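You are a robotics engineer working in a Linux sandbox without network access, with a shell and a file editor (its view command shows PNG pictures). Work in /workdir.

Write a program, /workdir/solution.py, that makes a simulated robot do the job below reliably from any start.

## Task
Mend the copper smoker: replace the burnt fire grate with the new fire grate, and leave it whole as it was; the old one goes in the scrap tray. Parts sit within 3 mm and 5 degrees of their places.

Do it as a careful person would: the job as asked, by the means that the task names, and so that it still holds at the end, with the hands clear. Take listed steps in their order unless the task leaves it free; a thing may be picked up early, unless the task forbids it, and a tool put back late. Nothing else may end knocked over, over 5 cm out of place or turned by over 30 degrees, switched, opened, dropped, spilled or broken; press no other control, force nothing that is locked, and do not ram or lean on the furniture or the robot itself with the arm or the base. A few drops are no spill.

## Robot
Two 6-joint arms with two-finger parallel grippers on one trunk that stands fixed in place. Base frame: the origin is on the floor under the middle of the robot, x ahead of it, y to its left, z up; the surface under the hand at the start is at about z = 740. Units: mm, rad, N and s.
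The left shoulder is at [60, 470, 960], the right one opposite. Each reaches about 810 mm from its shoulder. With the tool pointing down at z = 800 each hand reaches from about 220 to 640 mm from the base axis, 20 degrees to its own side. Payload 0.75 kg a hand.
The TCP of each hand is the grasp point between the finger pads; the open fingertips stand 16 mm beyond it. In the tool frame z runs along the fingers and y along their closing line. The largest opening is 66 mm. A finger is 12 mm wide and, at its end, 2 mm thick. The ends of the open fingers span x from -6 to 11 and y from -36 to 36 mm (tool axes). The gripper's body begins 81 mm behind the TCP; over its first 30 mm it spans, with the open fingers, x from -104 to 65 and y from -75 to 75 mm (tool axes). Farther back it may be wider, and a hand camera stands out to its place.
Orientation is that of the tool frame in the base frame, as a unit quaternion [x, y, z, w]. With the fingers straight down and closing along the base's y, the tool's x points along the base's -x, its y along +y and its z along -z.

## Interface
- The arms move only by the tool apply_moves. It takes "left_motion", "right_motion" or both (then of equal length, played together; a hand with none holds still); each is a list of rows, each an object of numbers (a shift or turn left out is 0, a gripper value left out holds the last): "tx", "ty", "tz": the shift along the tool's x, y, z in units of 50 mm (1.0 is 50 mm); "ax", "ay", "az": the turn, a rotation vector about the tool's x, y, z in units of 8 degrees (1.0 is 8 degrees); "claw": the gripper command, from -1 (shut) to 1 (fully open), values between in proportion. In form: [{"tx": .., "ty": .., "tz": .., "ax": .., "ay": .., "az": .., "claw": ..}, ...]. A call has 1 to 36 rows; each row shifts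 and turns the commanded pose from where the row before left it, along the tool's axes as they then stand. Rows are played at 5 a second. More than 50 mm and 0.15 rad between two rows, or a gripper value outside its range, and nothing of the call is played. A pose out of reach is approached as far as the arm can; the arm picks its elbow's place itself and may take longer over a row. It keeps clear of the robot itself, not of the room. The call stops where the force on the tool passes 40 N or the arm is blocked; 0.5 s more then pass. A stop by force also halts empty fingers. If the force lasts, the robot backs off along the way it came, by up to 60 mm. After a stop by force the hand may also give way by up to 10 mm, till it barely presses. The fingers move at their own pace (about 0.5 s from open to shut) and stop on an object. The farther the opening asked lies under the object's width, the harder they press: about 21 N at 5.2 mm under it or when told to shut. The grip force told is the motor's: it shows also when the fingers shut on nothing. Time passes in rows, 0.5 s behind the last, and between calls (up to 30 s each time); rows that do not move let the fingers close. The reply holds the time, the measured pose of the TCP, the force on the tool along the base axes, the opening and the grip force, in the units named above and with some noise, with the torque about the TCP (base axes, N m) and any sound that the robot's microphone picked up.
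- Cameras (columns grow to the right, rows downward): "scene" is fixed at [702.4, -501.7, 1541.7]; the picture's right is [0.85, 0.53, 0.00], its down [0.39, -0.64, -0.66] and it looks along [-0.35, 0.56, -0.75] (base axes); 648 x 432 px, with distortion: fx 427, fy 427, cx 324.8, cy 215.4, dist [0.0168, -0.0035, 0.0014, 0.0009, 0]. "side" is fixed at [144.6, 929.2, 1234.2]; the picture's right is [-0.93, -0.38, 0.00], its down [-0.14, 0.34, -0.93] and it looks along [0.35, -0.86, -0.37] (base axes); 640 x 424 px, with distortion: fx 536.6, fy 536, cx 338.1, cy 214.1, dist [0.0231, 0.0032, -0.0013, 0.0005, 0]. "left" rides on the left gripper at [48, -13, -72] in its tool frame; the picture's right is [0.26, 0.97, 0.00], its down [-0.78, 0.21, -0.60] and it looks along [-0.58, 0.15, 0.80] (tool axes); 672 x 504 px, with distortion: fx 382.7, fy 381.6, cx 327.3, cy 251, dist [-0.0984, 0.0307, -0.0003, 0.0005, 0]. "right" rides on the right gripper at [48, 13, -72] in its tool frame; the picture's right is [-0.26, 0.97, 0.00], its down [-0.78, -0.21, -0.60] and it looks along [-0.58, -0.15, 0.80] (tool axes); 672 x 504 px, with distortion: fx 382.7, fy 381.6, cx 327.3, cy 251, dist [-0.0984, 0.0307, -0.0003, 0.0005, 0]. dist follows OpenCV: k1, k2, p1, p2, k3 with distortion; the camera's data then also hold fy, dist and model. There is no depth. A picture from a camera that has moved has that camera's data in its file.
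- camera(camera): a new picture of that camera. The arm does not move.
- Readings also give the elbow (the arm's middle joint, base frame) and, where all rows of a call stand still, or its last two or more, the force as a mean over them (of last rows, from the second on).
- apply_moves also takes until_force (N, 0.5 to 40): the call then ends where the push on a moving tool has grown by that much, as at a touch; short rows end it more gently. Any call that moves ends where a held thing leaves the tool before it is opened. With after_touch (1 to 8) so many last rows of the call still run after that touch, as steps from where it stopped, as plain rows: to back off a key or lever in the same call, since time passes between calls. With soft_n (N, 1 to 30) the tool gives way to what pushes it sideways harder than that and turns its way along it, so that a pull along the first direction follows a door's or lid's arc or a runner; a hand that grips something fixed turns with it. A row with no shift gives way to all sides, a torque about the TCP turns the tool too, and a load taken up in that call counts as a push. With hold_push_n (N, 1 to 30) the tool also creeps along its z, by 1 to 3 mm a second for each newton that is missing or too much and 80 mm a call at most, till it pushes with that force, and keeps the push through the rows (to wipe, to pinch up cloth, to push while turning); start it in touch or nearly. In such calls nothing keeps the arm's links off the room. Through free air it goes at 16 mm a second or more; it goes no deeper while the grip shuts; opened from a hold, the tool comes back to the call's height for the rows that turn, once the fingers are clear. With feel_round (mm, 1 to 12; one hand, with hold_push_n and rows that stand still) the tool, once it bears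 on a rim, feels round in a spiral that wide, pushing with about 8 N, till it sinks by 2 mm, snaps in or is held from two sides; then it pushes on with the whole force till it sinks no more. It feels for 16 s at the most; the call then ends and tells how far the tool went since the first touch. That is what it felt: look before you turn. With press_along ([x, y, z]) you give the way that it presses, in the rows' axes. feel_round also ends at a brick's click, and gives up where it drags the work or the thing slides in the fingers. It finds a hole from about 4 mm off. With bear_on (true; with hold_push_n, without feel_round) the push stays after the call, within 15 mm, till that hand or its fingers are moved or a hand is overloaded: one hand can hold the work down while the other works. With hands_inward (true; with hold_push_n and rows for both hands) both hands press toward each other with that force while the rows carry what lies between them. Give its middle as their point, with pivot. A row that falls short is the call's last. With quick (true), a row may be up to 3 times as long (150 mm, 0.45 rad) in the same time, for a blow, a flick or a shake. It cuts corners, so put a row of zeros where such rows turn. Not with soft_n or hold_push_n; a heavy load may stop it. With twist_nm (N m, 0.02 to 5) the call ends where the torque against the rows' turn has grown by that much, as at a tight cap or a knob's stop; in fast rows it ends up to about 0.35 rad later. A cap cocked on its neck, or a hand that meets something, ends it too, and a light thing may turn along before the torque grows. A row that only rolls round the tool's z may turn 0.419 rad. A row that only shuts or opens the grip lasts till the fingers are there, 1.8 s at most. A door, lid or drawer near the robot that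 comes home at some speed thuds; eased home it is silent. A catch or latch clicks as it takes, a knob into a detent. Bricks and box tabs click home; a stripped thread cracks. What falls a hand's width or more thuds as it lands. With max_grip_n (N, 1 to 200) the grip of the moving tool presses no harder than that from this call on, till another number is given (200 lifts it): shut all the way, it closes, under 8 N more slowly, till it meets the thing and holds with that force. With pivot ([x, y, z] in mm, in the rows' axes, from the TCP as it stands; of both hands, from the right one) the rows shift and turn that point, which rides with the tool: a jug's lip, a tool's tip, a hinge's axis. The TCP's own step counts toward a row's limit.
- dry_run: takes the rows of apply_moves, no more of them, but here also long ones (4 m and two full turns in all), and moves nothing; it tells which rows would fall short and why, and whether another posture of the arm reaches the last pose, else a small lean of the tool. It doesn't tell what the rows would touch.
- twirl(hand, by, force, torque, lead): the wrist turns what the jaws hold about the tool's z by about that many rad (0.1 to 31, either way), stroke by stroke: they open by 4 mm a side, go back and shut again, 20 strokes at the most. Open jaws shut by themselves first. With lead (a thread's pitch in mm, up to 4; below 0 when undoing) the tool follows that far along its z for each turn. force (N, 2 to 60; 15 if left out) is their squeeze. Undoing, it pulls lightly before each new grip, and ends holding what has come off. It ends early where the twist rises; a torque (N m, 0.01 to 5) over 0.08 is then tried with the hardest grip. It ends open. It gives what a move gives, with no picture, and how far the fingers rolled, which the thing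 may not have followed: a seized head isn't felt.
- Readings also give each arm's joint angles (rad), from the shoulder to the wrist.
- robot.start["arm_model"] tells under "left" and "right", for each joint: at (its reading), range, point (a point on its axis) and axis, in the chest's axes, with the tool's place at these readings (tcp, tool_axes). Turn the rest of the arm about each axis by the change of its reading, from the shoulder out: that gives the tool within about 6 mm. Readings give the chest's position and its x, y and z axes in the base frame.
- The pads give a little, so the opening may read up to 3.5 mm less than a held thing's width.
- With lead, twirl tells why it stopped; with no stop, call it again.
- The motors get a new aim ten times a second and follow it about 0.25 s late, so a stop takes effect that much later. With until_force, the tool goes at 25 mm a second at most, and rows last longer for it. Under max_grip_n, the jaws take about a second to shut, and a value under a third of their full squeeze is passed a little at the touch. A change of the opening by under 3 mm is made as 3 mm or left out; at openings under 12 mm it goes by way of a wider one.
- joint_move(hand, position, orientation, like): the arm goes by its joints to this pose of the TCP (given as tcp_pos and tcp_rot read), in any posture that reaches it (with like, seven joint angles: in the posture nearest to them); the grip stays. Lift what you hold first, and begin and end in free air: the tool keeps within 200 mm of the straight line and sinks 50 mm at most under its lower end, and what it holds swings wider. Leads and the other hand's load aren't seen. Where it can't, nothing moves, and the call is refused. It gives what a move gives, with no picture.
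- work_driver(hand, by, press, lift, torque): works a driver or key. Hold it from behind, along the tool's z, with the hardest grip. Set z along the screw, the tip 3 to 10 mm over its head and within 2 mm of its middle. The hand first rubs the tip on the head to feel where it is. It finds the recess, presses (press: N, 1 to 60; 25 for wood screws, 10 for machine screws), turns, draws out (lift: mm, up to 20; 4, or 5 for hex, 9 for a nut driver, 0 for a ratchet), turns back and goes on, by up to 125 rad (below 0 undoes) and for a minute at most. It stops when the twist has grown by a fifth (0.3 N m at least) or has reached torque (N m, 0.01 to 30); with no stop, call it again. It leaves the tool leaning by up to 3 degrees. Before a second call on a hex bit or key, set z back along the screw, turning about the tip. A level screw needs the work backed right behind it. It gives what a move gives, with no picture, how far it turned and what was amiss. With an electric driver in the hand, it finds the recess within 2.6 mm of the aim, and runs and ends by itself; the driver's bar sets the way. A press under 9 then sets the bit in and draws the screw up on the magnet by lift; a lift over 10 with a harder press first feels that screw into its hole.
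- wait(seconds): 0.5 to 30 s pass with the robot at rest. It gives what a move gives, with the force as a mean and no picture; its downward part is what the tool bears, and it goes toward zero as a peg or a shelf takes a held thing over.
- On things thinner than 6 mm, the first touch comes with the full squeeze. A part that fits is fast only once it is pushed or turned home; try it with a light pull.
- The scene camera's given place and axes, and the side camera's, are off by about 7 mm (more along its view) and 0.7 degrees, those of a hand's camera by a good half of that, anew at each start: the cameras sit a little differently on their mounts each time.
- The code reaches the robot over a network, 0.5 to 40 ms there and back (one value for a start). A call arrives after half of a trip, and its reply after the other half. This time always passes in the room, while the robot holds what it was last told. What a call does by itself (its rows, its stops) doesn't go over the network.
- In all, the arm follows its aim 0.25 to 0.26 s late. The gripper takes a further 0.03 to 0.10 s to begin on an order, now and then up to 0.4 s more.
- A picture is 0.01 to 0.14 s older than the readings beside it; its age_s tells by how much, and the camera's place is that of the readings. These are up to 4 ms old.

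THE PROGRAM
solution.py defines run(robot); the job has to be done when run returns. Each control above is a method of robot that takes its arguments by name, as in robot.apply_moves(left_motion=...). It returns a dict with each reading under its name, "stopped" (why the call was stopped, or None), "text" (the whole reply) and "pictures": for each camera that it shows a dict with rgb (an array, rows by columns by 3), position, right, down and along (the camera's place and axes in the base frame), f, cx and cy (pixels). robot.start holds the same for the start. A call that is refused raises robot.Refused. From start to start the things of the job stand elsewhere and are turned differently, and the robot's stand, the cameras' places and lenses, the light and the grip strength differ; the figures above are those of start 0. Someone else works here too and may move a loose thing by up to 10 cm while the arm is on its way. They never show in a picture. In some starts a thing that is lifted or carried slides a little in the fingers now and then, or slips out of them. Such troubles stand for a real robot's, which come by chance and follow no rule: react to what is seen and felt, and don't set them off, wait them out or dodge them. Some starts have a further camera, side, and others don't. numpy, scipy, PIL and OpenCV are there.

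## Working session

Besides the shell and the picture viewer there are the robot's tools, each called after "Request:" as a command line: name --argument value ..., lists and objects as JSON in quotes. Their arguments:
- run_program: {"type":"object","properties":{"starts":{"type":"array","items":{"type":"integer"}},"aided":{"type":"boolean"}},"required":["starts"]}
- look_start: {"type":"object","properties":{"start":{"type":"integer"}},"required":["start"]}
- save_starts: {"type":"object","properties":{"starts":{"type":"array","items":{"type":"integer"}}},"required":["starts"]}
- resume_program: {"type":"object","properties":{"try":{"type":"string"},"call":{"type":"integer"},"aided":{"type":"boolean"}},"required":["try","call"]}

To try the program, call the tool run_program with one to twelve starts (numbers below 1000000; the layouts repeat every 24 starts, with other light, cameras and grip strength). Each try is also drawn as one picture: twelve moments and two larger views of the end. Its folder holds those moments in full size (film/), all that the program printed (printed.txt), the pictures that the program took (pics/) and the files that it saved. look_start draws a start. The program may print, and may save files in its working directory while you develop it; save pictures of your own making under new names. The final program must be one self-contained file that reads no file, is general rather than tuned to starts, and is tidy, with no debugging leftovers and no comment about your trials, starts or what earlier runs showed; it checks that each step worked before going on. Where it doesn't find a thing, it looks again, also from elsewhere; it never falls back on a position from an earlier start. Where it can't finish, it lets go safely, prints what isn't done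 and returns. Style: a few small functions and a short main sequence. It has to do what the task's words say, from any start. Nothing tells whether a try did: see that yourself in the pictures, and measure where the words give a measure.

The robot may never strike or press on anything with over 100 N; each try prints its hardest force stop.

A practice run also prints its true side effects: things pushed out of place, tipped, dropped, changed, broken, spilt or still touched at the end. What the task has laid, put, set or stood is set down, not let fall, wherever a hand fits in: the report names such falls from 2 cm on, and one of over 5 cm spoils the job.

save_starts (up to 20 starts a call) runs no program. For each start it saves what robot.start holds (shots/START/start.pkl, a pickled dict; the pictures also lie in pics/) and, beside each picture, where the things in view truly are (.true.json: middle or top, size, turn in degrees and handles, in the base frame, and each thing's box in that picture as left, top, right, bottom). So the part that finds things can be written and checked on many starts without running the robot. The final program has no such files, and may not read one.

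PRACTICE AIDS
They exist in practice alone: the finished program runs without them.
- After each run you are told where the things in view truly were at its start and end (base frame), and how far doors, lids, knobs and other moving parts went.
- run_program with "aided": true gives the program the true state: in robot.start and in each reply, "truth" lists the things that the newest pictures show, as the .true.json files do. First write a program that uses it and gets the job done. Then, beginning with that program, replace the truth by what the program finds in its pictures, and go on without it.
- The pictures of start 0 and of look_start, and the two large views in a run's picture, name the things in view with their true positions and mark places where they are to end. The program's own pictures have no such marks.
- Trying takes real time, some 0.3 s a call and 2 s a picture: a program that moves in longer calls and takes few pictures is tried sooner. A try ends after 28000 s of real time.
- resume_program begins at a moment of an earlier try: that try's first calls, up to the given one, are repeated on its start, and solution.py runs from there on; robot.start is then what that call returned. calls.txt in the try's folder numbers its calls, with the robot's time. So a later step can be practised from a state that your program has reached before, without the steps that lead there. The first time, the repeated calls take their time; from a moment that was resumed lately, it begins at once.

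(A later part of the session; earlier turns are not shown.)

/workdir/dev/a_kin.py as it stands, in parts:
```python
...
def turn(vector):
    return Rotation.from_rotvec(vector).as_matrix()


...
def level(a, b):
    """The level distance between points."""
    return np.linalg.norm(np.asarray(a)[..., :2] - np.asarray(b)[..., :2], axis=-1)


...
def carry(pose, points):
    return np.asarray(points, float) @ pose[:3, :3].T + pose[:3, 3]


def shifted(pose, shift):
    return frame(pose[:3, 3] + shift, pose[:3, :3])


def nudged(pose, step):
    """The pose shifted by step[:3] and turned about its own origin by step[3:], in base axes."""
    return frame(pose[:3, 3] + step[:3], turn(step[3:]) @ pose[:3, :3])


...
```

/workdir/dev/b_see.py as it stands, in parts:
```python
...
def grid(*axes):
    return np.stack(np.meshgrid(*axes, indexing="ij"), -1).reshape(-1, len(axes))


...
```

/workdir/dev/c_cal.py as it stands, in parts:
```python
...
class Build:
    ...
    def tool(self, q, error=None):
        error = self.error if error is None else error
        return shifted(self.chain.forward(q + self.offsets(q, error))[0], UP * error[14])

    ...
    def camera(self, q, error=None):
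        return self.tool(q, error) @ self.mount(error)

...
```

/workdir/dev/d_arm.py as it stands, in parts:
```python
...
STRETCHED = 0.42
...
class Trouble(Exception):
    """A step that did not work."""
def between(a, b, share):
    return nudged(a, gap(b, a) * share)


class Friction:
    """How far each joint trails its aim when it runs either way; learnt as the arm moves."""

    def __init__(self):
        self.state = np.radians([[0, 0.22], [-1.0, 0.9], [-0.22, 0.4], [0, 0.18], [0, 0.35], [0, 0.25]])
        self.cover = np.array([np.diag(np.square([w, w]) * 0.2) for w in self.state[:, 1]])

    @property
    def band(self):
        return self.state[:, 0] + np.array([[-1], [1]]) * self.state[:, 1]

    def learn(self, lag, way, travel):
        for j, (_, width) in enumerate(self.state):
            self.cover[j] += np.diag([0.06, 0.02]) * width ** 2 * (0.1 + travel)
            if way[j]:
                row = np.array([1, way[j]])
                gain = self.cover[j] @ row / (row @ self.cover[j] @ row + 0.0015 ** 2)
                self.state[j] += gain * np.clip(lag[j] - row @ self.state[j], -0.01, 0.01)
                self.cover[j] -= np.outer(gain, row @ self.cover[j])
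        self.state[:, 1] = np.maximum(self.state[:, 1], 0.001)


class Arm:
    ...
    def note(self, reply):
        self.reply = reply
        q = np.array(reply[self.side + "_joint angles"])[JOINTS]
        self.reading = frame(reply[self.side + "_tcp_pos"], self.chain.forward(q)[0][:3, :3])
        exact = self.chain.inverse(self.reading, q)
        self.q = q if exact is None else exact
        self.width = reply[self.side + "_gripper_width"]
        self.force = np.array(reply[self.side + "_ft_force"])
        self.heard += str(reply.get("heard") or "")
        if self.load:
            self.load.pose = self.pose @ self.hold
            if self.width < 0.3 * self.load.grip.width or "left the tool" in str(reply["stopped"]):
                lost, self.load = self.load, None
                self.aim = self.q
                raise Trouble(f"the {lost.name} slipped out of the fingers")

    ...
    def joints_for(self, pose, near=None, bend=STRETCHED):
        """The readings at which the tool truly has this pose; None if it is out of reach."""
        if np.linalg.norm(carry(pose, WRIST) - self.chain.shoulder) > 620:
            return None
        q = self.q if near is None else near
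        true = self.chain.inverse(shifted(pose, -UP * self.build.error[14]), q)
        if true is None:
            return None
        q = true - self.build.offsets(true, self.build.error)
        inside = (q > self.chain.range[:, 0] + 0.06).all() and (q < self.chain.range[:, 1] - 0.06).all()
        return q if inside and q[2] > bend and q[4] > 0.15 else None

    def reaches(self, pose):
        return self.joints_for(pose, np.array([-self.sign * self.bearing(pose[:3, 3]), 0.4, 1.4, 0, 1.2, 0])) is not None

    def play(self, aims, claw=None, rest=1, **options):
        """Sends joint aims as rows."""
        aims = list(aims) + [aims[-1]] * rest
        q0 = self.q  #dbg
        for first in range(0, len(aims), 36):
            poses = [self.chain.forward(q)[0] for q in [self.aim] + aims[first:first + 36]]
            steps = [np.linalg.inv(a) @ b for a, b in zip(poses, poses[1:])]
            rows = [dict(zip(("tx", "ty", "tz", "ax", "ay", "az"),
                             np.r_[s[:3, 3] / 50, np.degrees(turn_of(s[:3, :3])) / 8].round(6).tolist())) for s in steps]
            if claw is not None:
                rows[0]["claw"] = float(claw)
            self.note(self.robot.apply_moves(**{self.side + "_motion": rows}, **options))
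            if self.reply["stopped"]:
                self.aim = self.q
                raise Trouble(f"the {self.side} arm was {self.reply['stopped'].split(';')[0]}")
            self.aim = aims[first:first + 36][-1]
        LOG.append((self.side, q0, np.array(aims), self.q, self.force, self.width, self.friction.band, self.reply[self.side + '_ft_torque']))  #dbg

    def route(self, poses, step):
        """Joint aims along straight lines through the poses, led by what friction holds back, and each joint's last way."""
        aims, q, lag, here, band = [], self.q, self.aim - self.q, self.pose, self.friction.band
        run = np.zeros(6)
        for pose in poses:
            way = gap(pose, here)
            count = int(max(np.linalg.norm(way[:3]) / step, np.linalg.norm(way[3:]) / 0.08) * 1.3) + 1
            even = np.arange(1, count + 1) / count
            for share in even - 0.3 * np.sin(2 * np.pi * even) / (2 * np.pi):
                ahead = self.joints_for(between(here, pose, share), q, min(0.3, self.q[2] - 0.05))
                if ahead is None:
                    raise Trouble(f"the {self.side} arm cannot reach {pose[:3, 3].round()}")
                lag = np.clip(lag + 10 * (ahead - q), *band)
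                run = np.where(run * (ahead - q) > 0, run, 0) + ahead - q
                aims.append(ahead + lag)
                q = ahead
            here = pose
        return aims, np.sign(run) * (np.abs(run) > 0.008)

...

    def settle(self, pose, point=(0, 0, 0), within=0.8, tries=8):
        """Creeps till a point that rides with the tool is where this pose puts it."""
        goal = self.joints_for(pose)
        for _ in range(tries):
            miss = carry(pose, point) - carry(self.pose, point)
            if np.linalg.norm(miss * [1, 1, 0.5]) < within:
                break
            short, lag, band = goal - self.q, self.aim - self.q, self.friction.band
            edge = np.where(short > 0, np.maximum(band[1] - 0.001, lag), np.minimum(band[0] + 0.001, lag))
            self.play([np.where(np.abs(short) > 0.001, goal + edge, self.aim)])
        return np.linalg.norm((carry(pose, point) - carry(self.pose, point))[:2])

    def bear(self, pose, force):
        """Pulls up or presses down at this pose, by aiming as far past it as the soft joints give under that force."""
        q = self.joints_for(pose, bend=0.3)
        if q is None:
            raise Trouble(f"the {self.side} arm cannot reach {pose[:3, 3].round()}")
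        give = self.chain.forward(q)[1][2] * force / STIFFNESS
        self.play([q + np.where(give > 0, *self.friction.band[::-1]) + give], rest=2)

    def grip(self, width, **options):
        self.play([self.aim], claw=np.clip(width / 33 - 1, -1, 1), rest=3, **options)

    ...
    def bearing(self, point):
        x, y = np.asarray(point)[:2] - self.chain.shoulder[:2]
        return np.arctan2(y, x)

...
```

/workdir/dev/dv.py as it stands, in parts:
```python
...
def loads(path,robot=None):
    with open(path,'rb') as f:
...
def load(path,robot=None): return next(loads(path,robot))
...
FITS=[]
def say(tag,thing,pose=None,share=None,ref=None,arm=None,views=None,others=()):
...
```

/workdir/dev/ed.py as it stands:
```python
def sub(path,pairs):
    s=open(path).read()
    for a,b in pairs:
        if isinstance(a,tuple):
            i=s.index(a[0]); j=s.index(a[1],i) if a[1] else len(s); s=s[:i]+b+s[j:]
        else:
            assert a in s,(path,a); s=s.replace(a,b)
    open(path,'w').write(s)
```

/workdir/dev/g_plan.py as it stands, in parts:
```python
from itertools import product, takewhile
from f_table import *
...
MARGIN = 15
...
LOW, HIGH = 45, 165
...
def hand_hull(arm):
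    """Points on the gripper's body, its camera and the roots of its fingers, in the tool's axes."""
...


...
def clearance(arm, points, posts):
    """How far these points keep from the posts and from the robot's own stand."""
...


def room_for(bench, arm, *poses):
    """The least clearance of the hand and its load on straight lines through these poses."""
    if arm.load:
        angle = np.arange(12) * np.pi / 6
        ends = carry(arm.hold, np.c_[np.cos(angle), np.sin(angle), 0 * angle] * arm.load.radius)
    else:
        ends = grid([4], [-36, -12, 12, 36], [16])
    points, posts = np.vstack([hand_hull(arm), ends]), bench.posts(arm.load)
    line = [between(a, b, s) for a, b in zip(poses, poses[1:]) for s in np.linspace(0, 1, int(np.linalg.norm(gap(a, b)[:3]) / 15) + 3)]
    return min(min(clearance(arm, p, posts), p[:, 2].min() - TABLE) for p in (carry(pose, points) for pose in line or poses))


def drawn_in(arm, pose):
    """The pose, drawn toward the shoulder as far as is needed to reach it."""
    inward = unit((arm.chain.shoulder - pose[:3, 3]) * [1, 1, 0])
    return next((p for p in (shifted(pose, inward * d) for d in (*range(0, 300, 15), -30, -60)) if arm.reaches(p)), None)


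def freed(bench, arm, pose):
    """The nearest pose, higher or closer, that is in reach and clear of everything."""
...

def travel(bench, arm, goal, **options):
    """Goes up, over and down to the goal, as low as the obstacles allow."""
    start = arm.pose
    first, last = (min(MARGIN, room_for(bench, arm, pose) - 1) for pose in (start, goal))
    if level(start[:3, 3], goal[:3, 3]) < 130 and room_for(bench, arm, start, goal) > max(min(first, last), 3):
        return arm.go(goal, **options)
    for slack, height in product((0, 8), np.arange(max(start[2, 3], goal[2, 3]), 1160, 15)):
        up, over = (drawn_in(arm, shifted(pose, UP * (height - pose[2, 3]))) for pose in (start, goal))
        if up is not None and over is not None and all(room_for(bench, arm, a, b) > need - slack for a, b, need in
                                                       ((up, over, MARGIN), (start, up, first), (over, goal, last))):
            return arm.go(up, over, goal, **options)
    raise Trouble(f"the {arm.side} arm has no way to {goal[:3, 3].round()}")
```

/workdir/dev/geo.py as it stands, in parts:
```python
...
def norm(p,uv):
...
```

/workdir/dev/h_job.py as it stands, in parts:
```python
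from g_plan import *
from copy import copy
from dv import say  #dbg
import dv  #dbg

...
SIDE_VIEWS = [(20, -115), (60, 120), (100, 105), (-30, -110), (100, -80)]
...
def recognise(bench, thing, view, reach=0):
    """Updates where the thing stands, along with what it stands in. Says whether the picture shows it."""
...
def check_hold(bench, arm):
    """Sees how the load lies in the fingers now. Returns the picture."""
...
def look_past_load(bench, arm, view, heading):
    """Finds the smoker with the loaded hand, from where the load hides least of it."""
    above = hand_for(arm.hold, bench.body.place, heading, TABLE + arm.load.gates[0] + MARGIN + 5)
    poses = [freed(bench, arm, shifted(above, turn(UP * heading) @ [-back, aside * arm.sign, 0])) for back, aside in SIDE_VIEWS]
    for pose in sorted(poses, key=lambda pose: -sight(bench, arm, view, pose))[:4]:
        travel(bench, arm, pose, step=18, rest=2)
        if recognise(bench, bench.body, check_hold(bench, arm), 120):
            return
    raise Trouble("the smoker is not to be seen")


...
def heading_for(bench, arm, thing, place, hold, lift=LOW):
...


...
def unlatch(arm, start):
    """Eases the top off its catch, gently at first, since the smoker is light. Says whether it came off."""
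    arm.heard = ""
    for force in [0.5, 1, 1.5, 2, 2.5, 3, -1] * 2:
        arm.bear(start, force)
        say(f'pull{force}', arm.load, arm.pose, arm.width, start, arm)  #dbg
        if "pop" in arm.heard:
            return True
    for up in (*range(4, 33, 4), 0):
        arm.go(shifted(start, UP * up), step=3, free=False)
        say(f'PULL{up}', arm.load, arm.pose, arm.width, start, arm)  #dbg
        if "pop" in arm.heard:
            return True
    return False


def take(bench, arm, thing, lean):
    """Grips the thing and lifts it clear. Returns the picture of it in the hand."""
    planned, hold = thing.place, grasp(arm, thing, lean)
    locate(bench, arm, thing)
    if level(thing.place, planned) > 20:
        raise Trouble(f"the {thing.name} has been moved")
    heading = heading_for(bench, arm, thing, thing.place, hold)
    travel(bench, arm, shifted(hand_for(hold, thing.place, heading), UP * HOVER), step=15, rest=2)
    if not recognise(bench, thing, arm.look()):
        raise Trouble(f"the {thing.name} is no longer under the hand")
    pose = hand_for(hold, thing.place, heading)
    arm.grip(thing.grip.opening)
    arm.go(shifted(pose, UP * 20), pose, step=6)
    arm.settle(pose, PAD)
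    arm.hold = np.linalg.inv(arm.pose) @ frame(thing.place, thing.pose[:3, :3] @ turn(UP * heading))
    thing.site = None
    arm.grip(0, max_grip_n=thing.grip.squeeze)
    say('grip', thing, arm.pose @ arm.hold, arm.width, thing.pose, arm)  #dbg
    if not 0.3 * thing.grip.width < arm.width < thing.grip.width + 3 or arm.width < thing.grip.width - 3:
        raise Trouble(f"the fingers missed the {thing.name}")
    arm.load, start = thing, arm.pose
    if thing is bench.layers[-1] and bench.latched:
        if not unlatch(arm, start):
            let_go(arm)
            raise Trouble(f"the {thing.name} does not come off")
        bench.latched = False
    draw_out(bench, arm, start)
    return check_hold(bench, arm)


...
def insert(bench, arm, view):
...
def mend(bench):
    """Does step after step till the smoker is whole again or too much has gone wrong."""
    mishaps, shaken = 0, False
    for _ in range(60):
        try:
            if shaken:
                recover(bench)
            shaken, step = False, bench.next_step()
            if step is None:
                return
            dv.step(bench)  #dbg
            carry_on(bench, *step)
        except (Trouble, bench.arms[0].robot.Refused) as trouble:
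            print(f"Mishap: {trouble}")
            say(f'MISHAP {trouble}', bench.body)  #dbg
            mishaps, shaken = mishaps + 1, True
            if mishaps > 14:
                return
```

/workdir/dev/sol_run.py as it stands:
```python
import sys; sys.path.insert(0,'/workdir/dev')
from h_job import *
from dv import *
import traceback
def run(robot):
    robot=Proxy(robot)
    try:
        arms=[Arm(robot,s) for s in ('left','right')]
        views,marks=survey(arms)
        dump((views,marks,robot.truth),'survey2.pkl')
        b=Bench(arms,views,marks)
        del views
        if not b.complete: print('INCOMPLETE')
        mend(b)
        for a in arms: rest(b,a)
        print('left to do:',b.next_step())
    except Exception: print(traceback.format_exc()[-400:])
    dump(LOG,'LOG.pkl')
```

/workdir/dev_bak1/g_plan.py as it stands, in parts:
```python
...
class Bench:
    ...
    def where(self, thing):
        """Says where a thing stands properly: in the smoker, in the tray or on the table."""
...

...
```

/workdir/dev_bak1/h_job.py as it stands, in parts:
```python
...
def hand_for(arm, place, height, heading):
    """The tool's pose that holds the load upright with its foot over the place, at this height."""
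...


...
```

```bash
cd /workdir; cat > /tmp/t.py <<'E'
import sys; sys.path.insert(0,'/workdir/dev')
from h_job import *
from dv import *
n,truth,(b,_)=load('/workdir/runs/024_start31/ck52.pkl')
F=[f for f in loads('/workdir/runs/024_start31/FITS.pkl')]
tag,thing,pose,share,views,others,line=[f for f in F if f[0]=='hold'][0]
arm=b.arms[0]; top=b.layers[-1]
arm.q=views[0].q; arm.aim=arm.q; arm.load=top; arm.hold=np.linalg.inv(views[0].tool)@pose; top.pose=pose
def go(*poses,step=25,**k):
    aims,_=arm.route(poses,step)
    for i,q in enumerate(aims): print(i+1,(arm.build.tool(q-arm.friction.state[:,0])@arm.hold)[:3,3].round())
arm.go=go
place=np.array([340,400,740.])
heading=heading_for(b,arm,top,place,arm.hold)
travel(b,arm,hand_for(arm.hold,place,heading,place[2]+LOW),step=18,rest=2)
E
python3 /tmp/t.py | tail -20 | tr '\n' ' '
```

```text
10 [388. 310. 940.] 11 [380. 325. 940.] 12 [372. 339. 939.] 13 [365. 353. 939.] 14 [359. 365. 939.] 15 [353. 376. 939.] 16 [348. 385. 939.] 17 [344. 394. 939.] 18 [339. 402. 939.] 19 [338. 402. 921.] 20 [338. 402. 910.] 21 [338. 402. 897.] 22 [338. 402. 881.] 23 [337. 402. 864.] 24 [337. 403. 846.] 25 [336. 403. 829.] 26 [336. 403. 814.] 27 [336. 403. 800.] 28 [336. 403. 789.] 29 [335. 403. 779.] 
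```

```bash
cd /workdir
cat > solution.py <<'E'
import sys; sys.path.insert(0,'/workdir/dev')
from h_job import *
from dv import *
def run(robot):
    r=robot.start
    print(r['left_gripper_width'],r['left_grasp_force'],r['left_tcp_pos'])
    def fue(r): return [(t['centre'],t['tilt']) for t in r.get('truth') or [] if 'cart' in t['name']]
    print(fue(robot.camera(camera='left')))
    for i in range(9):
        r=robot.apply_moves(left_motion=[{'tz':-3/50}])
        print(r['left_gripper_width'],r['left_grasp_force'],r['left_tcp_pos'],r['left_ft_force'],r['stopped'],fue(robot.camera(camera='left')))
E
```

```text
(no output)
```

Request:
resume_program --try "024_start24" --call 294 --aided true

```text
start 24: the program ran to its end; ended at 567 s after 19 calls; force stops 0; side effects: cs fuel is still touched; picture: runs/025_start24/film.png
truly, at the start (base frame, mm): copper smoker middle [449.0, 131.0, 807.0], turned -14.0 degrees; new fire grate middle [640.0, 37.0, 810.0], turned -177.0 degrees; smoker funnel top middle [417.0, 139.0, 905.0], turned -14.0 degrees; scrap tray top [436.0, -189.0, 744.0], turned -81.0 degrees; scrap tray middle [436.0, -189.0, 757.0], turned -81.0 degrees; smoker leaflet middle [669.0, 363.0, 873.0], turned -88.0 degrees
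truly, at the end (base frame, mm): copper smoker middle [448.0, 135.0, 807.0], turned -10.0 degrees; new fire grate middle [415.0, 140.0, 814.0], turned -152.0 degrees; steel fire liner middle [415.0, 142.0, 820.0], turned -11.0 degrees; fuel cartridge middle [360.0, 605.0, 808.0], turned 42.0 degrees; spark screen middle [389.0, 478.0, 754.0], turned 31.0 degrees; smoker funnel top middle [366.0, 338.0, 797.0], turned 6.0 degrees; burnt fire grate middle [438.0, -188.0, 814.0], turned -57.0 degrees; scrap tray top [436.0, -189.0, 744.0], turned -81.0 degrees; smoker leaflet middle [669.0, 363.0, 873.0], turned -88.0 degrees; scrap tray middle [436.0, -189.0, 757.0], turned -81.0 degrees; label feeder middle [531.0, 980.0, 777.0], turned -90.0 degrees
54.4 9.6 [370.6, 602.6, 873.4]
[([368.0, 598.0, 805.0], 1)]
54.4 9.2 [370.6, 602.6, 873.5] [-2.9, -1.3, -1.4] None [([368.0, 598.0, 805.0], 1)]
54.4 9.6 [369.2, 601.9, 874.2] [-4.2, -2.2, -3.1] None [([366.0, 597.0, 806.0], 1)]
54.4 10.0 [368.4, 601.7, 874.9] [-2.7, -1.8, -5.0] None [([365.0, 597.0, 807.0], 1)]
54.4 9.3 [368.1, 601.7, 876.0] [-1.8, -1.2, -5.5] None [([364.0, 596.0, 808.0], 2)]
54.4 9.2 [368.1, 601.8, 877.5] [-0.8, -0.1, -6.6] None [([364.0, 596.0, 810.0], 2)]
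54.4 9.6 [367.6, 601.5, 879.6] [-0.4, 0.2, -6.6] None [([364.0, 596.0, 812.0], 2)]
54.7 0.4 [367.5, 601.5, 884.0] [-0.2, -0.3, -6.4] None [([364.0, 596.0, 816.0], 2)]
32.0 0.0 [368.2, 601.9, 887.8] [0.8, -0.5, -0.1] stopped in row 1 (left hand): the held thing left the tool; the commanded pose is now the measured one [([362.0, 602.0, 807.0], 5)]
19.1 0.1 [367.2, 601.8, 888.1] [-1.6, -1.2, -2.6] None [([360.0, 605.0, 808.0], 8)]
```

```bash
cd /workdir; cat > solution.py <<'E'
def run(robot):
    r=robot.start
    def top(r): return [(t['centre'],t['tilt'],t['yaw']) for t in r.get('truth') or [] if 'funnel' in t['name']]
    print(r['left_gripper_width'],r['left_tcp_pos'])
    r=robot.apply_moves(left_motion=[{'tz':-1}]*3)
    print(r['left_gripper_width'],r['left_grasp_force'],r['left_tcp_pos'],r['left_ft_force'],r['stopped'],r.get('heard'),top(robot.camera(camera='left')))
    for i in range(4):
        r=robot.wait(seconds=1)
        print(r.get('heard'),top(robot.camera(camera='scene')))
E
```

```text
(no output)
```

Request:
resume_program --try "024_start31" --call 66 --aided true

```text
start 31: the program ran to its end; ended at 167 s after 10 calls; force stops 0; side effects: cs funnel is still touched; picture: runs/026_start31/film.png
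truly, at the start (base frame, mm): copper smoker middle [476.0, 207.0, 807.0], turned -8.0 degrees; new fire grate middle [585.0, -100.0, 810.0], turned 134.0 degrees; smoker funnel top middle [443.0, 211.0, 905.0], turned -8.0 degrees; scrap tray top [391.0, -290.0, 744.0], turned -76.0 degrees; scrap tray middle [391.0, -290.0, 757.0], turned -76.0 degrees
truly, at the end (base frame, mm): copper smoker middle [476.0, 207.0, 807.0], turned -8.0 degrees; new fire grate middle [585.0, -100.0, 810.0], turned 134.0 degrees; steel fire liner middle [442.0, 211.0, 820.0], turned -8.0 degrees; fuel cartridge middle [443.0, 211.0, 829.0], turned -8.0 degrees; spark screen middle [443.0, 211.0, 898.0], turned -8.0 degrees; smoker funnel top middle [452.0, 207.0, 1105.0], turned -6.0 degrees; scrap tray top [391.0, -290.0, 744.0], turned -76.0 degrees; scrap tray middle [391.0, -290.0, 757.0], turned -76.0 degrees; smoker leaflet middle [699.0, 218.0, 873.0], turned -92.0 degrees
24.4 [443.5, 205.9, 1035.0]
24.4 32.5 [450.1, 209.2, 1171.9] [-11.8, 6.5, -21.4] None None [([448.0, 209.0, 1099.0], 2, -6.0)]
None [([452.0, 207.0, 1104.0], 4, -6.0)]
None [([452.0, 207.0, 1105.0], 4, -6.0)]
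None [([452.0, 207.0, 1105.0], 4, -6.0)]
None [([452.0, 207.0, 1105.0], 4, -6.0)]
```

Request:
resume_program --try "024_start31" --call 67 --aided true

```text
start 31: the program ran to its end; ended at 174 s after 10 calls; force stops 0; side effects: cs funnel is still touched; picture: runs/027_start31/film.png
truly, at the start (base frame, mm): copper smoker middle [476.0, 207.0, 807.0], turned -8.0 degrees; new fire grate middle [585.0, -100.0, 810.0], turned 134.0 degrees; smoker funnel top middle [443.0, 211.0, 905.0], turned -8.0 degrees; scrap tray top [391.0, -290.0, 744.0], turned -76.0 degrees; scrap tray middle [391.0, -290.0, 757.0], turned -76.0 degrees
truly, at the end (base frame, mm): copper smoker middle [476.0, 207.0, 807.0], turned -8.0 degrees; new fire grate middle [585.0, -100.0, 810.0], turned 134.0 degrees; steel fire liner middle [442.0, 211.0, 820.0], turned -8.0 degrees; fuel cartridge middle [443.0, 211.0, 829.0], turned -8.0 degrees; spark screen middle [443.0, 211.0, 898.0], turned -8.0 degrees; smoker funnel top middle [343.0, 406.0, 982.0], turned 14.0 degrees; scrap tray top [391.0, -290.0, 744.0], turned -76.0 degrees; scrap tray middle [391.0, -290.0, 757.0], turned -76.0 degrees; smoker leaflet middle [699.0, 218.0, 873.0], turned -92.0 degrees
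24.4 [349.5, 391.8, 898.1]
24.4 32.5 [345.4, 399.2, 1033.1] [0.7, -0.5, -6.0] None None [([342.0, 406.0, 979.0], 2, 14.0)]
None [([342.0, 406.0, 981.0], 2, 14.0)]
None [([342.0, 406.0, 981.0], 2, 14.0)]
None [([343.0, 406.0, 982.0], 2, 14.0)]
None [([343.0, 406.0, 982.0], 2, 14.0)]
```

```bash
cd /workdir; cat > solution.py <<'E'
def run(robot):
    r=robot.start
    def tr(r): return [(t['name'][:6],t['centre'],t['tilt'],t['yaw']) for t in r.get('truth') or [] if 'smoker' in t['name'] and 'leaf' not in t['name']]
    def mv(tag,rows,**k):
        r=robot.apply_moves(left_motion=rows,**k)
        print(tag,r['left_gripper_width'],r['left_tcp_pos'],r['left_ft_force'],r['left_ft_torque'],r['stopped'],r.get('heard'),tr(robot.camera(camera='scene')))
        return r.get('heard')
    print(r['left_gripper_width'],r['left_tcp_pos'])
    if mv('pull',[{'tz':-2/50}]*2): return
    for a in (1,-1,-1,1):
        if mv('rock y',[{'ay':a*.25}]*2): return
    for a in (1,-1,-1,1):
        if mv('rock x',[{'ax':a*.25}]*2): return
    for a in (1,-1,-1,1):
        if mv('twist',[{'az':a*1}]*2): return
    if mv('jerk',[{'tz':-1},{'tz':1},{}],quick=True): return
E
```

```text
(no output)
```

Request:
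resume_program --try "024_start30" --call 103 --aided true

```text
start 30: the program ran to its end; ended at 220 s after 28 calls; force stops 0; side effects: cs funnel is still touched; picture: runs/028_start30/film.png
truly, at the start (base frame, mm): copper smoker middle [400.0, 132.0, 807.0], turned -38.0 degrees; new fire grate middle [490.0, -107.0, 810.0], turned 9.0 degrees; fuel cartridge middle [373.0, 153.0, 829.0], turned -38.0 degrees; spark screen middle [373.0, 153.0, 898.0], turned -38.0 degrees; smoker funnel top middle [373.0, 153.0, 905.0], turned -38.0 degrees; scrap tray top [489.0, -317.0, 744.0], turned -63.0 degrees; smoker leaflet middle [710.0, 322.0, 873.0], turned -94.0 degrees
truly, at the end (base frame, mm): copper smoker middle [379.0, 152.0, 815.0], turned -32.0 degrees; new fire grate middle [490.0, -107.0, 810.0], turned 9.0 degrees; fuel cartridge middle [355.0, 167.0, 842.0], turned -32.0 degrees; spark screen middle [366.0, 158.0, 910.0], turned -32.0 degrees; smoker funnel top middle [367.0, 158.0, 918.0], turned -32.0 degrees; scrap tray top [489.0, -317.0, 744.0], turned -63.0 degrees; scrap tray middle [489.0, -317.0, 757.0], turned -63.0 degrees; smoker leaflet middle [710.0, 322.0, 873.0], turned -94.0 degrees
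24.0 [374.9, 151.4, 962.8]
pull 24.0 [374.4, 151.4, 963.0] [-2.4, 2.4, -3.9] [-0.38, -0.11, 0.03] None None [('copper', [399.0, 133.0, 808.0], 0, -38.0), ('smoker', [372.0, 154.0, 907.0], 0, -38.0)]
rock y 24.0 [373.5, 152.3, 973.4] [-9.1, 9.8, -10.2] [-0.27, -0.14, 0.0] None None [('copper', [376.0, 153.0, 814.0], 12, -36.0), ('smoker', [365.0, 160.0, 918.0], 12, -36.0)]
rock y 23.8 [376.2, 151.1, 973.8] [8.0, -6.6, 6.8] [0.19, 0.34, -0.04] None None [('copper', [376.0, 152.0, 815.0], 13, -35.0), ('smoker', [367.0, 159.0, 918.0], 13, -35.0)]
rock y 23.8 [376.4, 151.3, 973.9] [8.3, -7.2, 7.1] [0.28, 0.35, -0.1] None None [('copper', [376.0, 152.0, 815.0], 13, -34.0), ('smoker', [367.0, 158.0, 918.0], 13, -34.0)]
rock y 23.8 [374.1, 152.3, 974.2] [-8.6, 8.2, -9.5] [-0.23, -0.19, 0.0] None None [('copper', [373.0, 154.0, 815.0], 13, -34.0), ('smoker', [365.0, 160.0, 919.0], 13, -33.0)]
rock x 23.5 [374.8, 152.2, 974.7] [-4.8, 4.5, -5.1] [0.12, -0.38, 0.01] None None [('copper', [373.0, 153.0, 815.0], 13, -33.0), ('smoker', [364.0, 159.0, 918.0], 13, -33.0)]
rock x 23.5 [373.2, 150.6, 975.3] [-5.8, 5.2, -1.8] [-0.56, 0.24, -0.06] None None [('copper', [372.0, 153.0, 815.0], 13, -33.0), ('smoker', [363.0, 158.0, 919.0], 13, -33.0)]
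rock x 24.0 [372.5, 149.7, 975.6] [-1.1, -0.2, 3.2] [-0.35, 0.78, -0.06] None None [('copper', [372.0, 152.0, 815.0], 13, -33.0), ('smoker', [363.0, 157.0, 919.0], 13, -33.0)]
rock x 23.8 [374.7, 151.4, 975.5] [-0.7, 0.6, 1.8] [0.33, 0.13, -0.07] None None [('copper', [373.0, 153.0, 815.0], 13, -33.0), ('smoker', [365.0, 158.0, 918.0], 13, -33.0)]
twist 23.5 [375.2, 151.5, 975.3] [-3.9, 5.3, -5.8] [-0.06, -0.04, 0.11] None None [('copper', [380.0, 151.0, 814.0], 11, -48.0), ('smoker', [370.0, 161.0, 918.0], 11, -48.0)]
twist 23.5 [374.0, 151.1, 975.3] [-2.7, 2.6, -2.2] [-0.07, 0.18, -0.04] None None [('copper', [374.0, 151.0, 814.0], 12, -33.0), ('smoker', [364.0, 158.0, 918.0], 12, -33.0)]
twist 23.5 [374.6, 150.5, 975.1] [-0.4, 0.4, -2.6] [0.18, 0.18, -0.02] None None [('copper', [376.0, 150.0, 814.0], 12, -18.0), ('smoker', [364.0, 154.0, 918.0], 12, -17.0)]
twist 23.5 [375.7, 150.9, 975.0] [-0.7, 1.2, -1.5] [-0.09, -0.12, 0.06] None None [('copper', [380.0, 150.0, 814.0], 11, -33.0), ('smoker', [367.0, 157.0, 917.0], 11, -32.0)]
jerk 23.5 [375.6, 150.8, 976.0] [1.4, -0.4, -1.1] [0.26, 0.2, 0.01] None None [('copper', [379.0, 152.0, 815.0], 12, -32.0), ('smoker', [367.0, 158.0, 918.0], 12, -32.0)]
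```

```bash
cd /workdir
cd dev; cat > /tmp/e.py <<'E'
import sys; sys.path.insert(0,'/workdir/dev')
from ed import sub
sub('/workdir/dev/d_arm.py',[
(('    def reaches(self, pose):','    def play('),'''    def posture(self, pose):
        """The same, in the arm's usual posture, however it stands now."""
        return self.joints_for(pose, np.array([-self.sign * self.bearing(pose[:3, 3]), 0.4, 1.4, 0, 1.2, 0]))

    def reaches(self, pose):
        return self.posture(pose) is not None

'''),
('''        inside = (q > self.chain.range[:, 0] + 0.06).all() and (q < self.chain.range[:, 1] - 0.06).all()
        return q if inside and q[2] > bend and q[4] > 0.15 else None
''','''        return q if self.allows(q, bend) else None

    def allows(self, q, bend):
        """Whether these joint angles keep off the joints' ends, and off a straight elbow or wrist."""
        return (np.abs(q - self.chain.range.mean(1)) < np.ptp(self.chain.range, axis=1) / 2 - 0.06).all() and q[2] > bend and q[4] > 0.15
'''),
(('    def route(self, poses, step):','    def settle('),'''    def line(self, poses, step):
        """Joint angles along straight lines through the poses; None if they leave the arm's reach."""
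        path = [self.q]
        for a, b in zip([self.pose, *poses], poses):
            for share in eased(np.linalg.norm(gap(b, a)[:3]) / step, np.linalg.norm(gap(b, a)[3:]) / 0.08):
                path.append(self.joints_for(between(a, b, share), path[-1], min(0.3, self.q[2] - 0.05)))
                if path[-1] is None:
                    return None
        return path[1:]

    def follow(self, path, free=True, **options):
        """Runs through these joint angles, with aims that lead by what friction holds back."""
        before, aims, lag, run = self.q, [], self.aim - self.q, np.zeros(6)
        for q, change in zip(path, np.diff([before, *path], axis=0)):
            lag = np.clip(lag + 10 * change, *self.friction.band)
            run = np.where(run * change > 0, run, 0) + change
            aims.append(q + lag)
        self.play(aims, **options)
        if free:
            self.friction.learn(self.aim - self.q, np.sign(run) * (np.abs(run) > 0.008), np.abs(self.q - before)[1:3].sum())

    def go(self, *poses, step=25, **options):
        path = self.line(poses, step)
        if path is None:
            raise Trouble(f"the {self.side} arm cannot reach {poses[-1][:3, 3].round()}")
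        self.follow(path, **options)

'''),
('''class Friction:''','''def eased(*steps):
    """Shares of a way, for rows that begin and end gently and are at most one of these steps long."""
    count = int(max(steps) * 1.3) + 1
    even = np.arange(1, count + 1) / count
    return even - 0.3 * np.sin(2 * np.pi * even) / (2 * np.pi)


class Friction:'''),
])
sub('/workdir/dev/g_plan.py',[
(('def room_for(','def drawn_in('),'''def room_at(bench, arm, poses):
    """The least clearance of the hand and its load at these poses."""
    if arm.load:
        angle = np.arange(12) * np.pi / 6
        ends = carry(arm.hold, np.c_[np.cos(angle), np.sin(angle), 0 * angle] * arm.load.radius)
    else:
        ends = grid([4], [-36, -12, 12, 36], [16])
    points, posts = np.vstack([hand_hull(arm), ends]), bench.posts(arm.load)
    return min(min(clearance(arm, p, posts), p[:, 2].min() - TABLE) for p in (carry(pose, points) for pose in poses))


def room_for(bench, arm, a, b=None):
    """The same at one pose, or on the straight line to another."""
    return room_at(bench, arm, [a] if b is None else [between(a, b, s) for s in np.linspace(0, 1, int(np.linalg.norm(gap(a, b)[:3]) / 15) + 3)])


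'''),
(('def travel(',None),'''def direct_ways(bench, arm, goal, first, last):
    """Poses that lead straight to the goal, or up, over and down to it, the lowest way first."""
    start = arm.pose
    if level(start[:3, 3], goal[:3, 3]) < 130 and room_for(bench, arm, start, goal) > max(min(first, last), 3):
        yield [goal]
    for height in np.arange(max(start[2, 3], goal[2, 3]), 1160, 15):
        up, over = (drawn_in(arm, shifted(pose, UP * (height - pose[2, 3]))) for pose in (start, goal))
        if up is not None and over is not None and all(room_for(bench, arm, a, b) > need for a, b, need in
                                                       ((up, over, MARGIN), (start, up, first), (over, goal, last))):
            yield [up, over, goal]


def detour(bench, arm, goal, need):
    """Joint angles along some free way to the goal, found by growing random ways from both ends; None if there is none."""
    def sweep(a, b):
        return [a + (b - a) * share for share in eased(np.abs(b - a)[:3].sum() / 0.04, np.abs(b - a).sum() / 0.1)]

    def free(a, b):
        return room_at(bench, arm, [arm.build.tool(q) for q in sweep(a, b)]) > need

    ends, random = (arm.q, arm.posture(goal)), np.random.default_rng(0)
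    if ends[1] is None:
        return None
    trees = [[[q]] for q in ends]
    for count in range(400):
        via = ends[0] + (ends[1] - ends[0]) * np.clip(random.uniform(-0.3, 1.3), 0, 1) + random.normal(0, 0.05 + count % 8 / 20, 6)
        if arm.allows(via, STRETCHED) and room_at(bench, arm, [arm.build.tool(via)]) > MARGIN:
            ways = [min(tree, key=lambda way: np.abs(way[-1] - via).sum()) + [via] for tree in trees]
            joined = [free(*way[-2:]) for way in ways]
            if all(joined):
                stops = ways[0] + ways[1][-2::-1]
                return [q for a, b in zip(stops, stops[1:]) for q in sweep(a, b)]
            for tree, way in compress(zip(trees, ways), joined):
                tree.append(way)
    return None


def travel(bench, arm, goal, step=25, **options):
    """Goes to the goal by a way that keeps clear of everything."""
    first, last = (min(MARGIN, room_for(bench, arm, pose) - 1) for pose in (arm.pose, goal))
    lines = (arm.line(poses, step) for poses in direct_ways(bench, arm, goal, first, last))
    path = next(filter(None, lines), None) or detour(bench, arm, goal, min(first, last, 10) - 1)
    if path is None:
        raise Trouble(f"the {arm.side} arm has no way to {goal[:3, 3].round()}")
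    arm.follow(path, **options)
'''),
('from itertools import product, takewhile','from itertools import compress, product, takewhile'),
])
sub('/workdir/dev/h_job.py',[
('''    arm.heard = ""
    for force in [0.5, 1, 1.5, 2, 2.5, 3, -1] * 2:
        arm.bear(start, force)
        say(f'pull{force}', arm.load, arm.pose, arm.width, start, arm)  #dbg
        if "pop" in arm.heard:
            return True
    for up in (*range(4, 33, 4), 0):
        arm.go(shifted(start, UP * up), step=3, free=False)
        say(f'PULL{up}', arm.load, arm.pose, arm.width, start, arm)  #dbg
        if "pop" in arm.heard:
            return True
    return False
''','''    pulls = [partial(arm.bear, start, force) for force in [0.5, 1, 1.5, 2, 2.5, 3, -1] * 2]
    lifts = [partial(arm.go, shifted(start, UP * up), step=3, free=False) for up in (*range(4, 33, 4), 0)]
    for attempt in pulls + lifts:
        if "pop" not in arm.heard:
            attempt()
            say(f'pull', arm.load, arm.pose, arm.width, start, arm)  #dbg
    return "pop" in arm.heard
'''),
('''    thing.site = None
    arm.grip(0''','''    thing.site, arm.heard = None, ""
    arm.grip(0'''),
('from copy import copy\n','from copy import copy\nfrom functools import partial\n'),
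])
E
python3 /tmp/e.py; cat > /tmp/t.py <<'E'
import sys,time; sys.path.insert(0,'/workdir/dev')
from h_job import *
from dv import *
n,truth,(b,_)=load('/workdir/runs/024_start28/ck195.pkl')
F=[f for f in loads('/workdir/runs/024_start28/FITS.pkl') if f[0]=='hold' and f[6]==86]
tag,thing,pose,share,views,others,line=F[0]
arm=b.arms[0]; t=b.new
arm.q=views[0].q; arm.aim=arm.q; arm.load=t; arm.hold=np.linalg.inv(views[0].tool)@pose; t.pose=pose
def follow(path,**k):
    print(len(path)); 
    for q in path[::4]: T=arm.build.tool(q)@arm.hold; print(T[:3,3].round(),np.degrees(np.arccos(T[2,2])).round(),round(room_at(b,arm,[arm.build.tool(q)])),end='; ')
arm.follow=follow
print(arm.chain.range)
heading=heading_for(b,arm,t,b.body.place+UP*t.seat,arm.hold)
above = hand_for(arm.hold, b.body.place, heading, TABLE + arm.load.gates[0] + MARGIN + 5)
for back,aside in SIDE_VIEWS[:3]:
    g=freed(b, arm, shifted(above, turn(UP * heading) @ [-back, aside * arm.sign, 0]))
    t0=time.time(); travel(b,arm,g); print('time',time.time()-t0)
E
python3 /tmp/t.py
```

```text
[[-3.05  3.05]
 [-1.82  1.22]
 [ 0.03  3.11]
 [-3.05  3.05]
 [-1.83  2.2 ]
 [-3.05  3.05]]
56
[432.  -6. 788.] 0.0 12; [431.  -8. 804.] 2.0 14; [430. -10. 821.] 4.0 15; [428. -11. 842.] 6.0 16; [425. -12. 865.] 8.0 16; [421. -12. 890.] 11.0 15; [415. -10. 915.] 13.0 31; [409.  -7. 938.] 16.0 52; [403.  -3. 958.] 18.0 71; [397.   1. 975.] 20.0 86; [392.   5. 988.] 22.0 99; [ 387.    8. 1000.] 24.0 110; [360.  26. 970.] 18.0 83; [311.  65. 917.] 6.0 38; time 0.278745174407959
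118
[433.  -6. 784.] 0.0 12; [436.  -8. 784.] 4.0 15; [440. -10. 786.] 8.0 19; [447. -13. 789.] 13.0 24; [457. -15. 795.] 19.0 30; [468. -15. 803.] 24.0 37; [479. -15. 810.] 28.0 42; [489. -13. 816.] 31.0 45; [494. -10. 836.] 32.0 48; [498.  -7. 863.] 32.0 47; [501.  -2. 893.] 33.0 45; [502.   4. 927.] 34.0 41; [502.  13. 965.] 36.0 67; [ 500.   24. 1005.] 38.0 106; [ 495.   37. 1046.] 41.0 147; [ 488.   52. 1086.] 44.0 184; [ 478.   68. 1122.] 47.0 218; [ 468.   83. 1153.] 50.0 241; [ 458.   98. 1179.] 52.0 245; [ 448.  110. 1200.] 55.0 253; [ 439.  122. 1218.] 57.0 260; [ 436.  132. 1225.] 58.0 264; [ 453.  138. 1198.] 54.0 240; [ 474.  149. 1162.] 48.0 217; [ 496.  167. 1119.] 42.0 180; [ 516.  189. 1076.] 35.0 151; [ 529.  211. 1040.] 30.0 130; [ 537.  229. 1013.] 26.0 110; [514. 247. 971.] 18.0 84; [435. 279. 903.] 3.0 27; time 0.6216535568237305
130
[433.  -6. 784.] 0.0 12; [435.  -7. 785.] 4.0 14; [438.  -9. 787.] 7.0 17; [444. -11. 791.] 12.0 21; [452. -13. 797.] 17.0 26; [461. -13. 804.] 22.0 32; [471. -12. 811.] 26.0 36; [480. -11. 818.] 29.0 40; [487.  -8. 828.] 32.0 42; [489.  -5. 850.] 32.0 41; [491.  -1. 874.] 32.0 38; [492.   4. 901.] 33.0 34; [491.  11. 931.] 34.0 34; [489.  20. 963.] 35.0 66; [485.  31. 997.] 37.0 99; [ 479.   44. 1032.] 39.0 133; [ 471.   58. 1065.] 42.0 164; [ 461.   73. 1096.] 44.0 194; [ 451.   88. 1123.] 47.0 220; [ 440.  103. 1147.] 50.0 242; [ 430.  116. 1166.] 52.0 255; [ 420.  128. 1182.] 54.0 261; [ 411.  139. 1196.] 56.0 266; [ 403.  149. 1208.] 58.0 272; [ 412.  155. 1194.] 56.0 261; [ 429.  162. 1168.] 52.0 241; [ 450.  175. 1133.] 46.0 217; [ 470.  192. 1094.] 40.0 188; [ 487.  213. 1058.] 33.0 161; [ 498.  231. 1028.] 29.0 135; [ 506.  247. 1006.] 25.0 115; [468. 266. 959.] 16.0 73; [395. 296. 902.] 2.0 26; time 0.9991247653961182
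```

```bash
cd /workdir; cat > /tmp/e.py <<'E'
import sys; sys.path.insert(0,'/workdir/dev')
from ed import sub
sub('/workdir/dev/g_plan.py',[
(('    ends, random = (arm.q','            ways = [min'),'''    if not arm.reaches(goal):
        return None
    trees, random = [[[arm.q]], [[arm.posture(goal)]]], np.random.default_rng(0)
    for count in range(600):
        stray = random.normal([0, 0, 0.7, 0, 0, 0], [1, 1, 1, 0.001, 0.001, 0.002]) * (20 + count % 5 * 25)
        pose = nudged(between(arm.pose, goal, np.clip(random.uniform(-0.3, 1.3), 0, 1)), stray)
        via = arm.posture(pose)
        if via is not None and room_for(bench, arm, pose) > MARGIN:
'''),
])
E
python3 /tmp/e.py; python3 /tmp/t.py | tail -n +7 | cut -c1-900
```

```text
91
[424. -11. 785.] 0.0 14; [373. -43. 792.] 1.0 42; [340. -58. 801.] 2.0 59; [335. -49. 823.] 2.0 52; [327. -36. 852.] 1.0 41; [317. -18. 885.] 1.0 27; [306.   3. 918.] 1.0 42; [295.  23. 944.] 1.0 69; [286.  40. 964.] 1.0 88; [283.  52. 976.] 1.0 101; [298.  56. 982.] 1.0 107; [319.  64. 991.] 1.0 115; [337.  73. 998.] 1.0 122; [ 350.   80. 1003.] 2.0 127; [345.  80. 997.] 1.0 121; [338.  81. 990.] 1.0 115; [330.  82. 981.] 0.0 106; [319.  84. 970.] 0.0 95; [308.  88. 958.] 1.0 82; [297.  93. 946.] 1.0 70; [289.  97. 937.] 2.0 61; [282. 101. 929.] 2.0 53; [285.  92. 905.] 1.0 29; time 0.4710695743560791
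172
[424. -11. 785.] 0.0 14; [373. -43. 792.] 1.0 42; [338. -60. 798.] 2.0 57; [326. -59. 810.] 2.0 64; [313. -57. 821.] 2.0 66; [299. -55. 833.] 2.0 68; [284. -52. 846.] 3.0 56; [268. -47. 860.] 3.0 40; [250. -41. 874.] 3.0 35; [231. -32. 889.] 3.0 48; [212. -22. 904.] 3.0 61; [192. -10. 918.] 4.0 76; [172.   3. 932.] 4.0 89; [154.  19. 944.] 4.0 101; [136.  35. 955.] 4.0 112; [121.  52. 964.] 5.0 121; [107.  68. 972.] 5.0 128; [ 95.  85. 978.] 5.0 134; [ 85. 100. 983.] 5.0 139; [ 76. 114. 986.] 5.0 142; [ 69. 127. 989.] 6.0 145; [ 63. 140. 991.] 6.0 147; [ 58. 151. 992.] 6.0 148; [ 58. 159. 992.] 6.0 148; [ 79. 154. 991.] 5.0 143; [106. 150. 989.] 4.0 116; [142. 148. 986.] 3.0 109; [182. 149. 983.] 2.0 107; [219. 154. 980.] 3.0 104; [249. 160. 978.] 4.0 101; [274. 167. 977.] 5.0 98; [289. 167. 971.] 5.0 93; [309. 169. 963.] 4.0 85; [335. 173. 952.] 3.0 75; [363. 180. 939.] 2.0 63; [389. 18
177
[424. -11. 785.] 0.0 14; [373. -43. 792.] 1.0 42; [338. -60. 798.] 2.0 57; [324. -60. 809.] 2.0 65; [310. -60. 820.] 2.0 69; [295. -58. 831.] 2.0 67; [278. -56. 843.] 2.0 50; [261. -52. 856.] 3.0 33; [242. -47. 869.] 3.0 30; [222. -40. 883.] 3.0 42; [201. -32. 897.] 3.0 55; [180. -21. 911.] 3.0 68; [159.  -9. 924.] 4.0 82; [138.   5. 936.] 4.0 94; [119.  21. 948.] 4.0 105; [101.  38. 958.] 4.0 115; [ 85.  55. 966.] 5.0 123; [ 71.  72. 973.] 5.0 130; [ 60.  89. 979.] 5.0 135; [ 50. 105. 983.] 5.0 140; [ 41. 120. 986.] 5.0 143; [ 34. 134. 989.] 6.0 145; [ 29. 146. 991.] 6.0 147; [ 24. 158. 992.] 6.0 148; [ 20. 170. 993.] 6.0 148; [ 28. 173. 992.] 6.0 148; [ 51. 169. 990.] 5.0 147; [ 82. 165. 987.] 4.0 140; [121. 164. 984.] 2.0 108; [161. 167. 981.] 2.0 106; [196. 173. 979.] 3.0 102; [223. 180. 977.] 4.0 99; [242. 187. 976.] 5.0 98; [260. 194. 974.] 4.0 96; [283. 206. 972.] 4.0 95;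 [310. 22
```

```bash
cd /workdir; cat > /tmp/e.py <<'E'
import sys; sys.path.insert(0,'/workdir/dev')
from ed import sub
sub('/workdir/dev/g_plan.py',[
('''        if via is not None and room_for(bench, arm, pose) > MARGIN:
''','''        if via is not None and pose[0, 3] > 240 and room_for(bench, arm, pose) > MARGIN:
'''),
('''                stops = ways[0] + ways[1][-2::-1]
                return [q for a, b in zip(stops, stops[1:]) for q in sweep(a, b)]
''','''                return shortest(ways[0] + ways[1][-2::-1])
'''),
('''    if not arm.reaches(goal):
        return None
    trees''','''    def shortest(stops):
        last = next(k for k in range(len(stops) - 1, 0, -1) if k == 1 or free(stops[0], stops[k]))
        return sweep(stops[0], stops[last]) + (shortest(stops[last:]) if stops[last + 1:] else [])

    if not arm.reaches(goal):
        return None
    trees'''),
])
sub('/workdir/dev/h_job.py',[
('''        travel(bench, arm, pose, step=18, rest=2)
        if recognise(bench, bench.body, check_hold(bench, arm), 120):''','''        travel(bench, arm, pose, step=18, rest=2)
        if recognise(bench, bench.body, check_hold(bench, arm), 120):'''),
])
E
python3 /tmp/e.py; python3 /tmp/t.py | tail -n +7 | cut -c1-700; cp dev/sol_run.py solution.py
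```

```text
63
[424. -11. 785.] 0.0 14; [373. -43. 792.] 1.0 42; [342. -56. 803.] 2.0 57; [349. -37. 841.] 1.0 38; [354.  -7. 892.] 0.0 16; [355.  30. 944.] 1.0 68; [353.  62. 982.] 1.0 106; [ 349.   80. 1001.] 2.0 125; [345.  78. 993.] 2.0 117; [340.  76. 983.] 1.0 107; [333.  75. 970.] 1.0 94; [324.  75. 954.] 1.0 79; [314.  77. 938.] 1.0 63; [304.  80. 923.] 0.0 48; [296.  83. 910.] 0.0 35; [289.  87. 900.] 0.0 25; time 0.6406400203704834
87
[424. -11. 785.] 0.0 14; [373. -43. 792.] 1.0 42; [339. -58. 803.] 2.0 60; [328. -49. 837.] 2.0 53; [312. -34. 880.] 3.0 43; [292. -11. 930.] 4.0 52; [270.  16. 974.] 4.0 96; [ 252.   40. 1007.] 5.0 129; [ 238.   60. 1031.] 5.0 152; [ 252.   67. 1024.] 5.0 146; [ 268.   75. 1017.] 5.0 139; [ 285.   85. 1009.] 4.0 131; [ 304.   99. 1000.] 4.0 122; [324. 115. 988.] 3.0 111; [344. 135. 976.] 3.0 99; [363. 157. 963.] 2.0 86; [379. 180. 950.] 2.0 73; [393. 203. 937.] 2.0 61; [403. 225. 926.] 1.0 50; [410. 244. 916.] 1.0 40; [416. 262. 907.] 0.0 31; [420. 277. 899.] 0.0 24; time 2.860189199447632
102
[429.  -8. 790.] 0.0 13; [412. -18. 813.] 2.0 19; [388. -31. 846.] 3.0 29; [359. -42. 883.] 6.0 42; [333. -48. 914.] 7.0 52; [313. -51. 937.] 9.0 61; [316. -43. 941.] 9.0 63; [326. -31. 941.] 8.0 61; [336. -18. 941.] 8.0 61; [345.  -4. 941.] 8.0 61; [355.  12. 941.] 7.0 61; [365.  31. 940.] 7.0 60; [375.  51. 938.] 6.0 59; [384.  73. 937.] 6.0 58; [391.  97. 935.] 5.0 56; [397. 121. 932.] 4.0 54; [401. 145. 929.] 4.0 52; [403. 169. 926.] 3.0 48; [404. 191. 922.] 3.0 45; [403. 212. 918.] 2.0 41; [401. 231. 914.] 2.0 38; [398. 248. 910.] 1.0 34; [395. 263. 906.] 1.0 31; [391. 276. 903.] 1.0 27; [387. 288. 899.] 0.0 24; [383. 299. 896.] 0.0 21; time 5.263653755187988
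```

```bash
cd /workdir; cat > /tmp/e.py <<'E'
import sys; sys.path.insert(0,'/workdir/dev')
from ed import sub
sub('/workdir/dev/d_arm.py',[
('''                raise Trouble(f"the {lost.name} slipped out of the fingers")''','''                print('SLIP', lost.name, lost.place.round(), reply['clock'])  #dbg
                raise Trouble(f"the {lost.name} slipped out of the fingers")'''),
])
sub('/workdir/dev/h_job.py',[
('''            if mishaps > 14:''','''            if 'not to be seen' in str(trouble): return  #dbg
            if mishaps > 14:'''),
])
E
python3 /tmp/e.py
```

```text
(no output)
```

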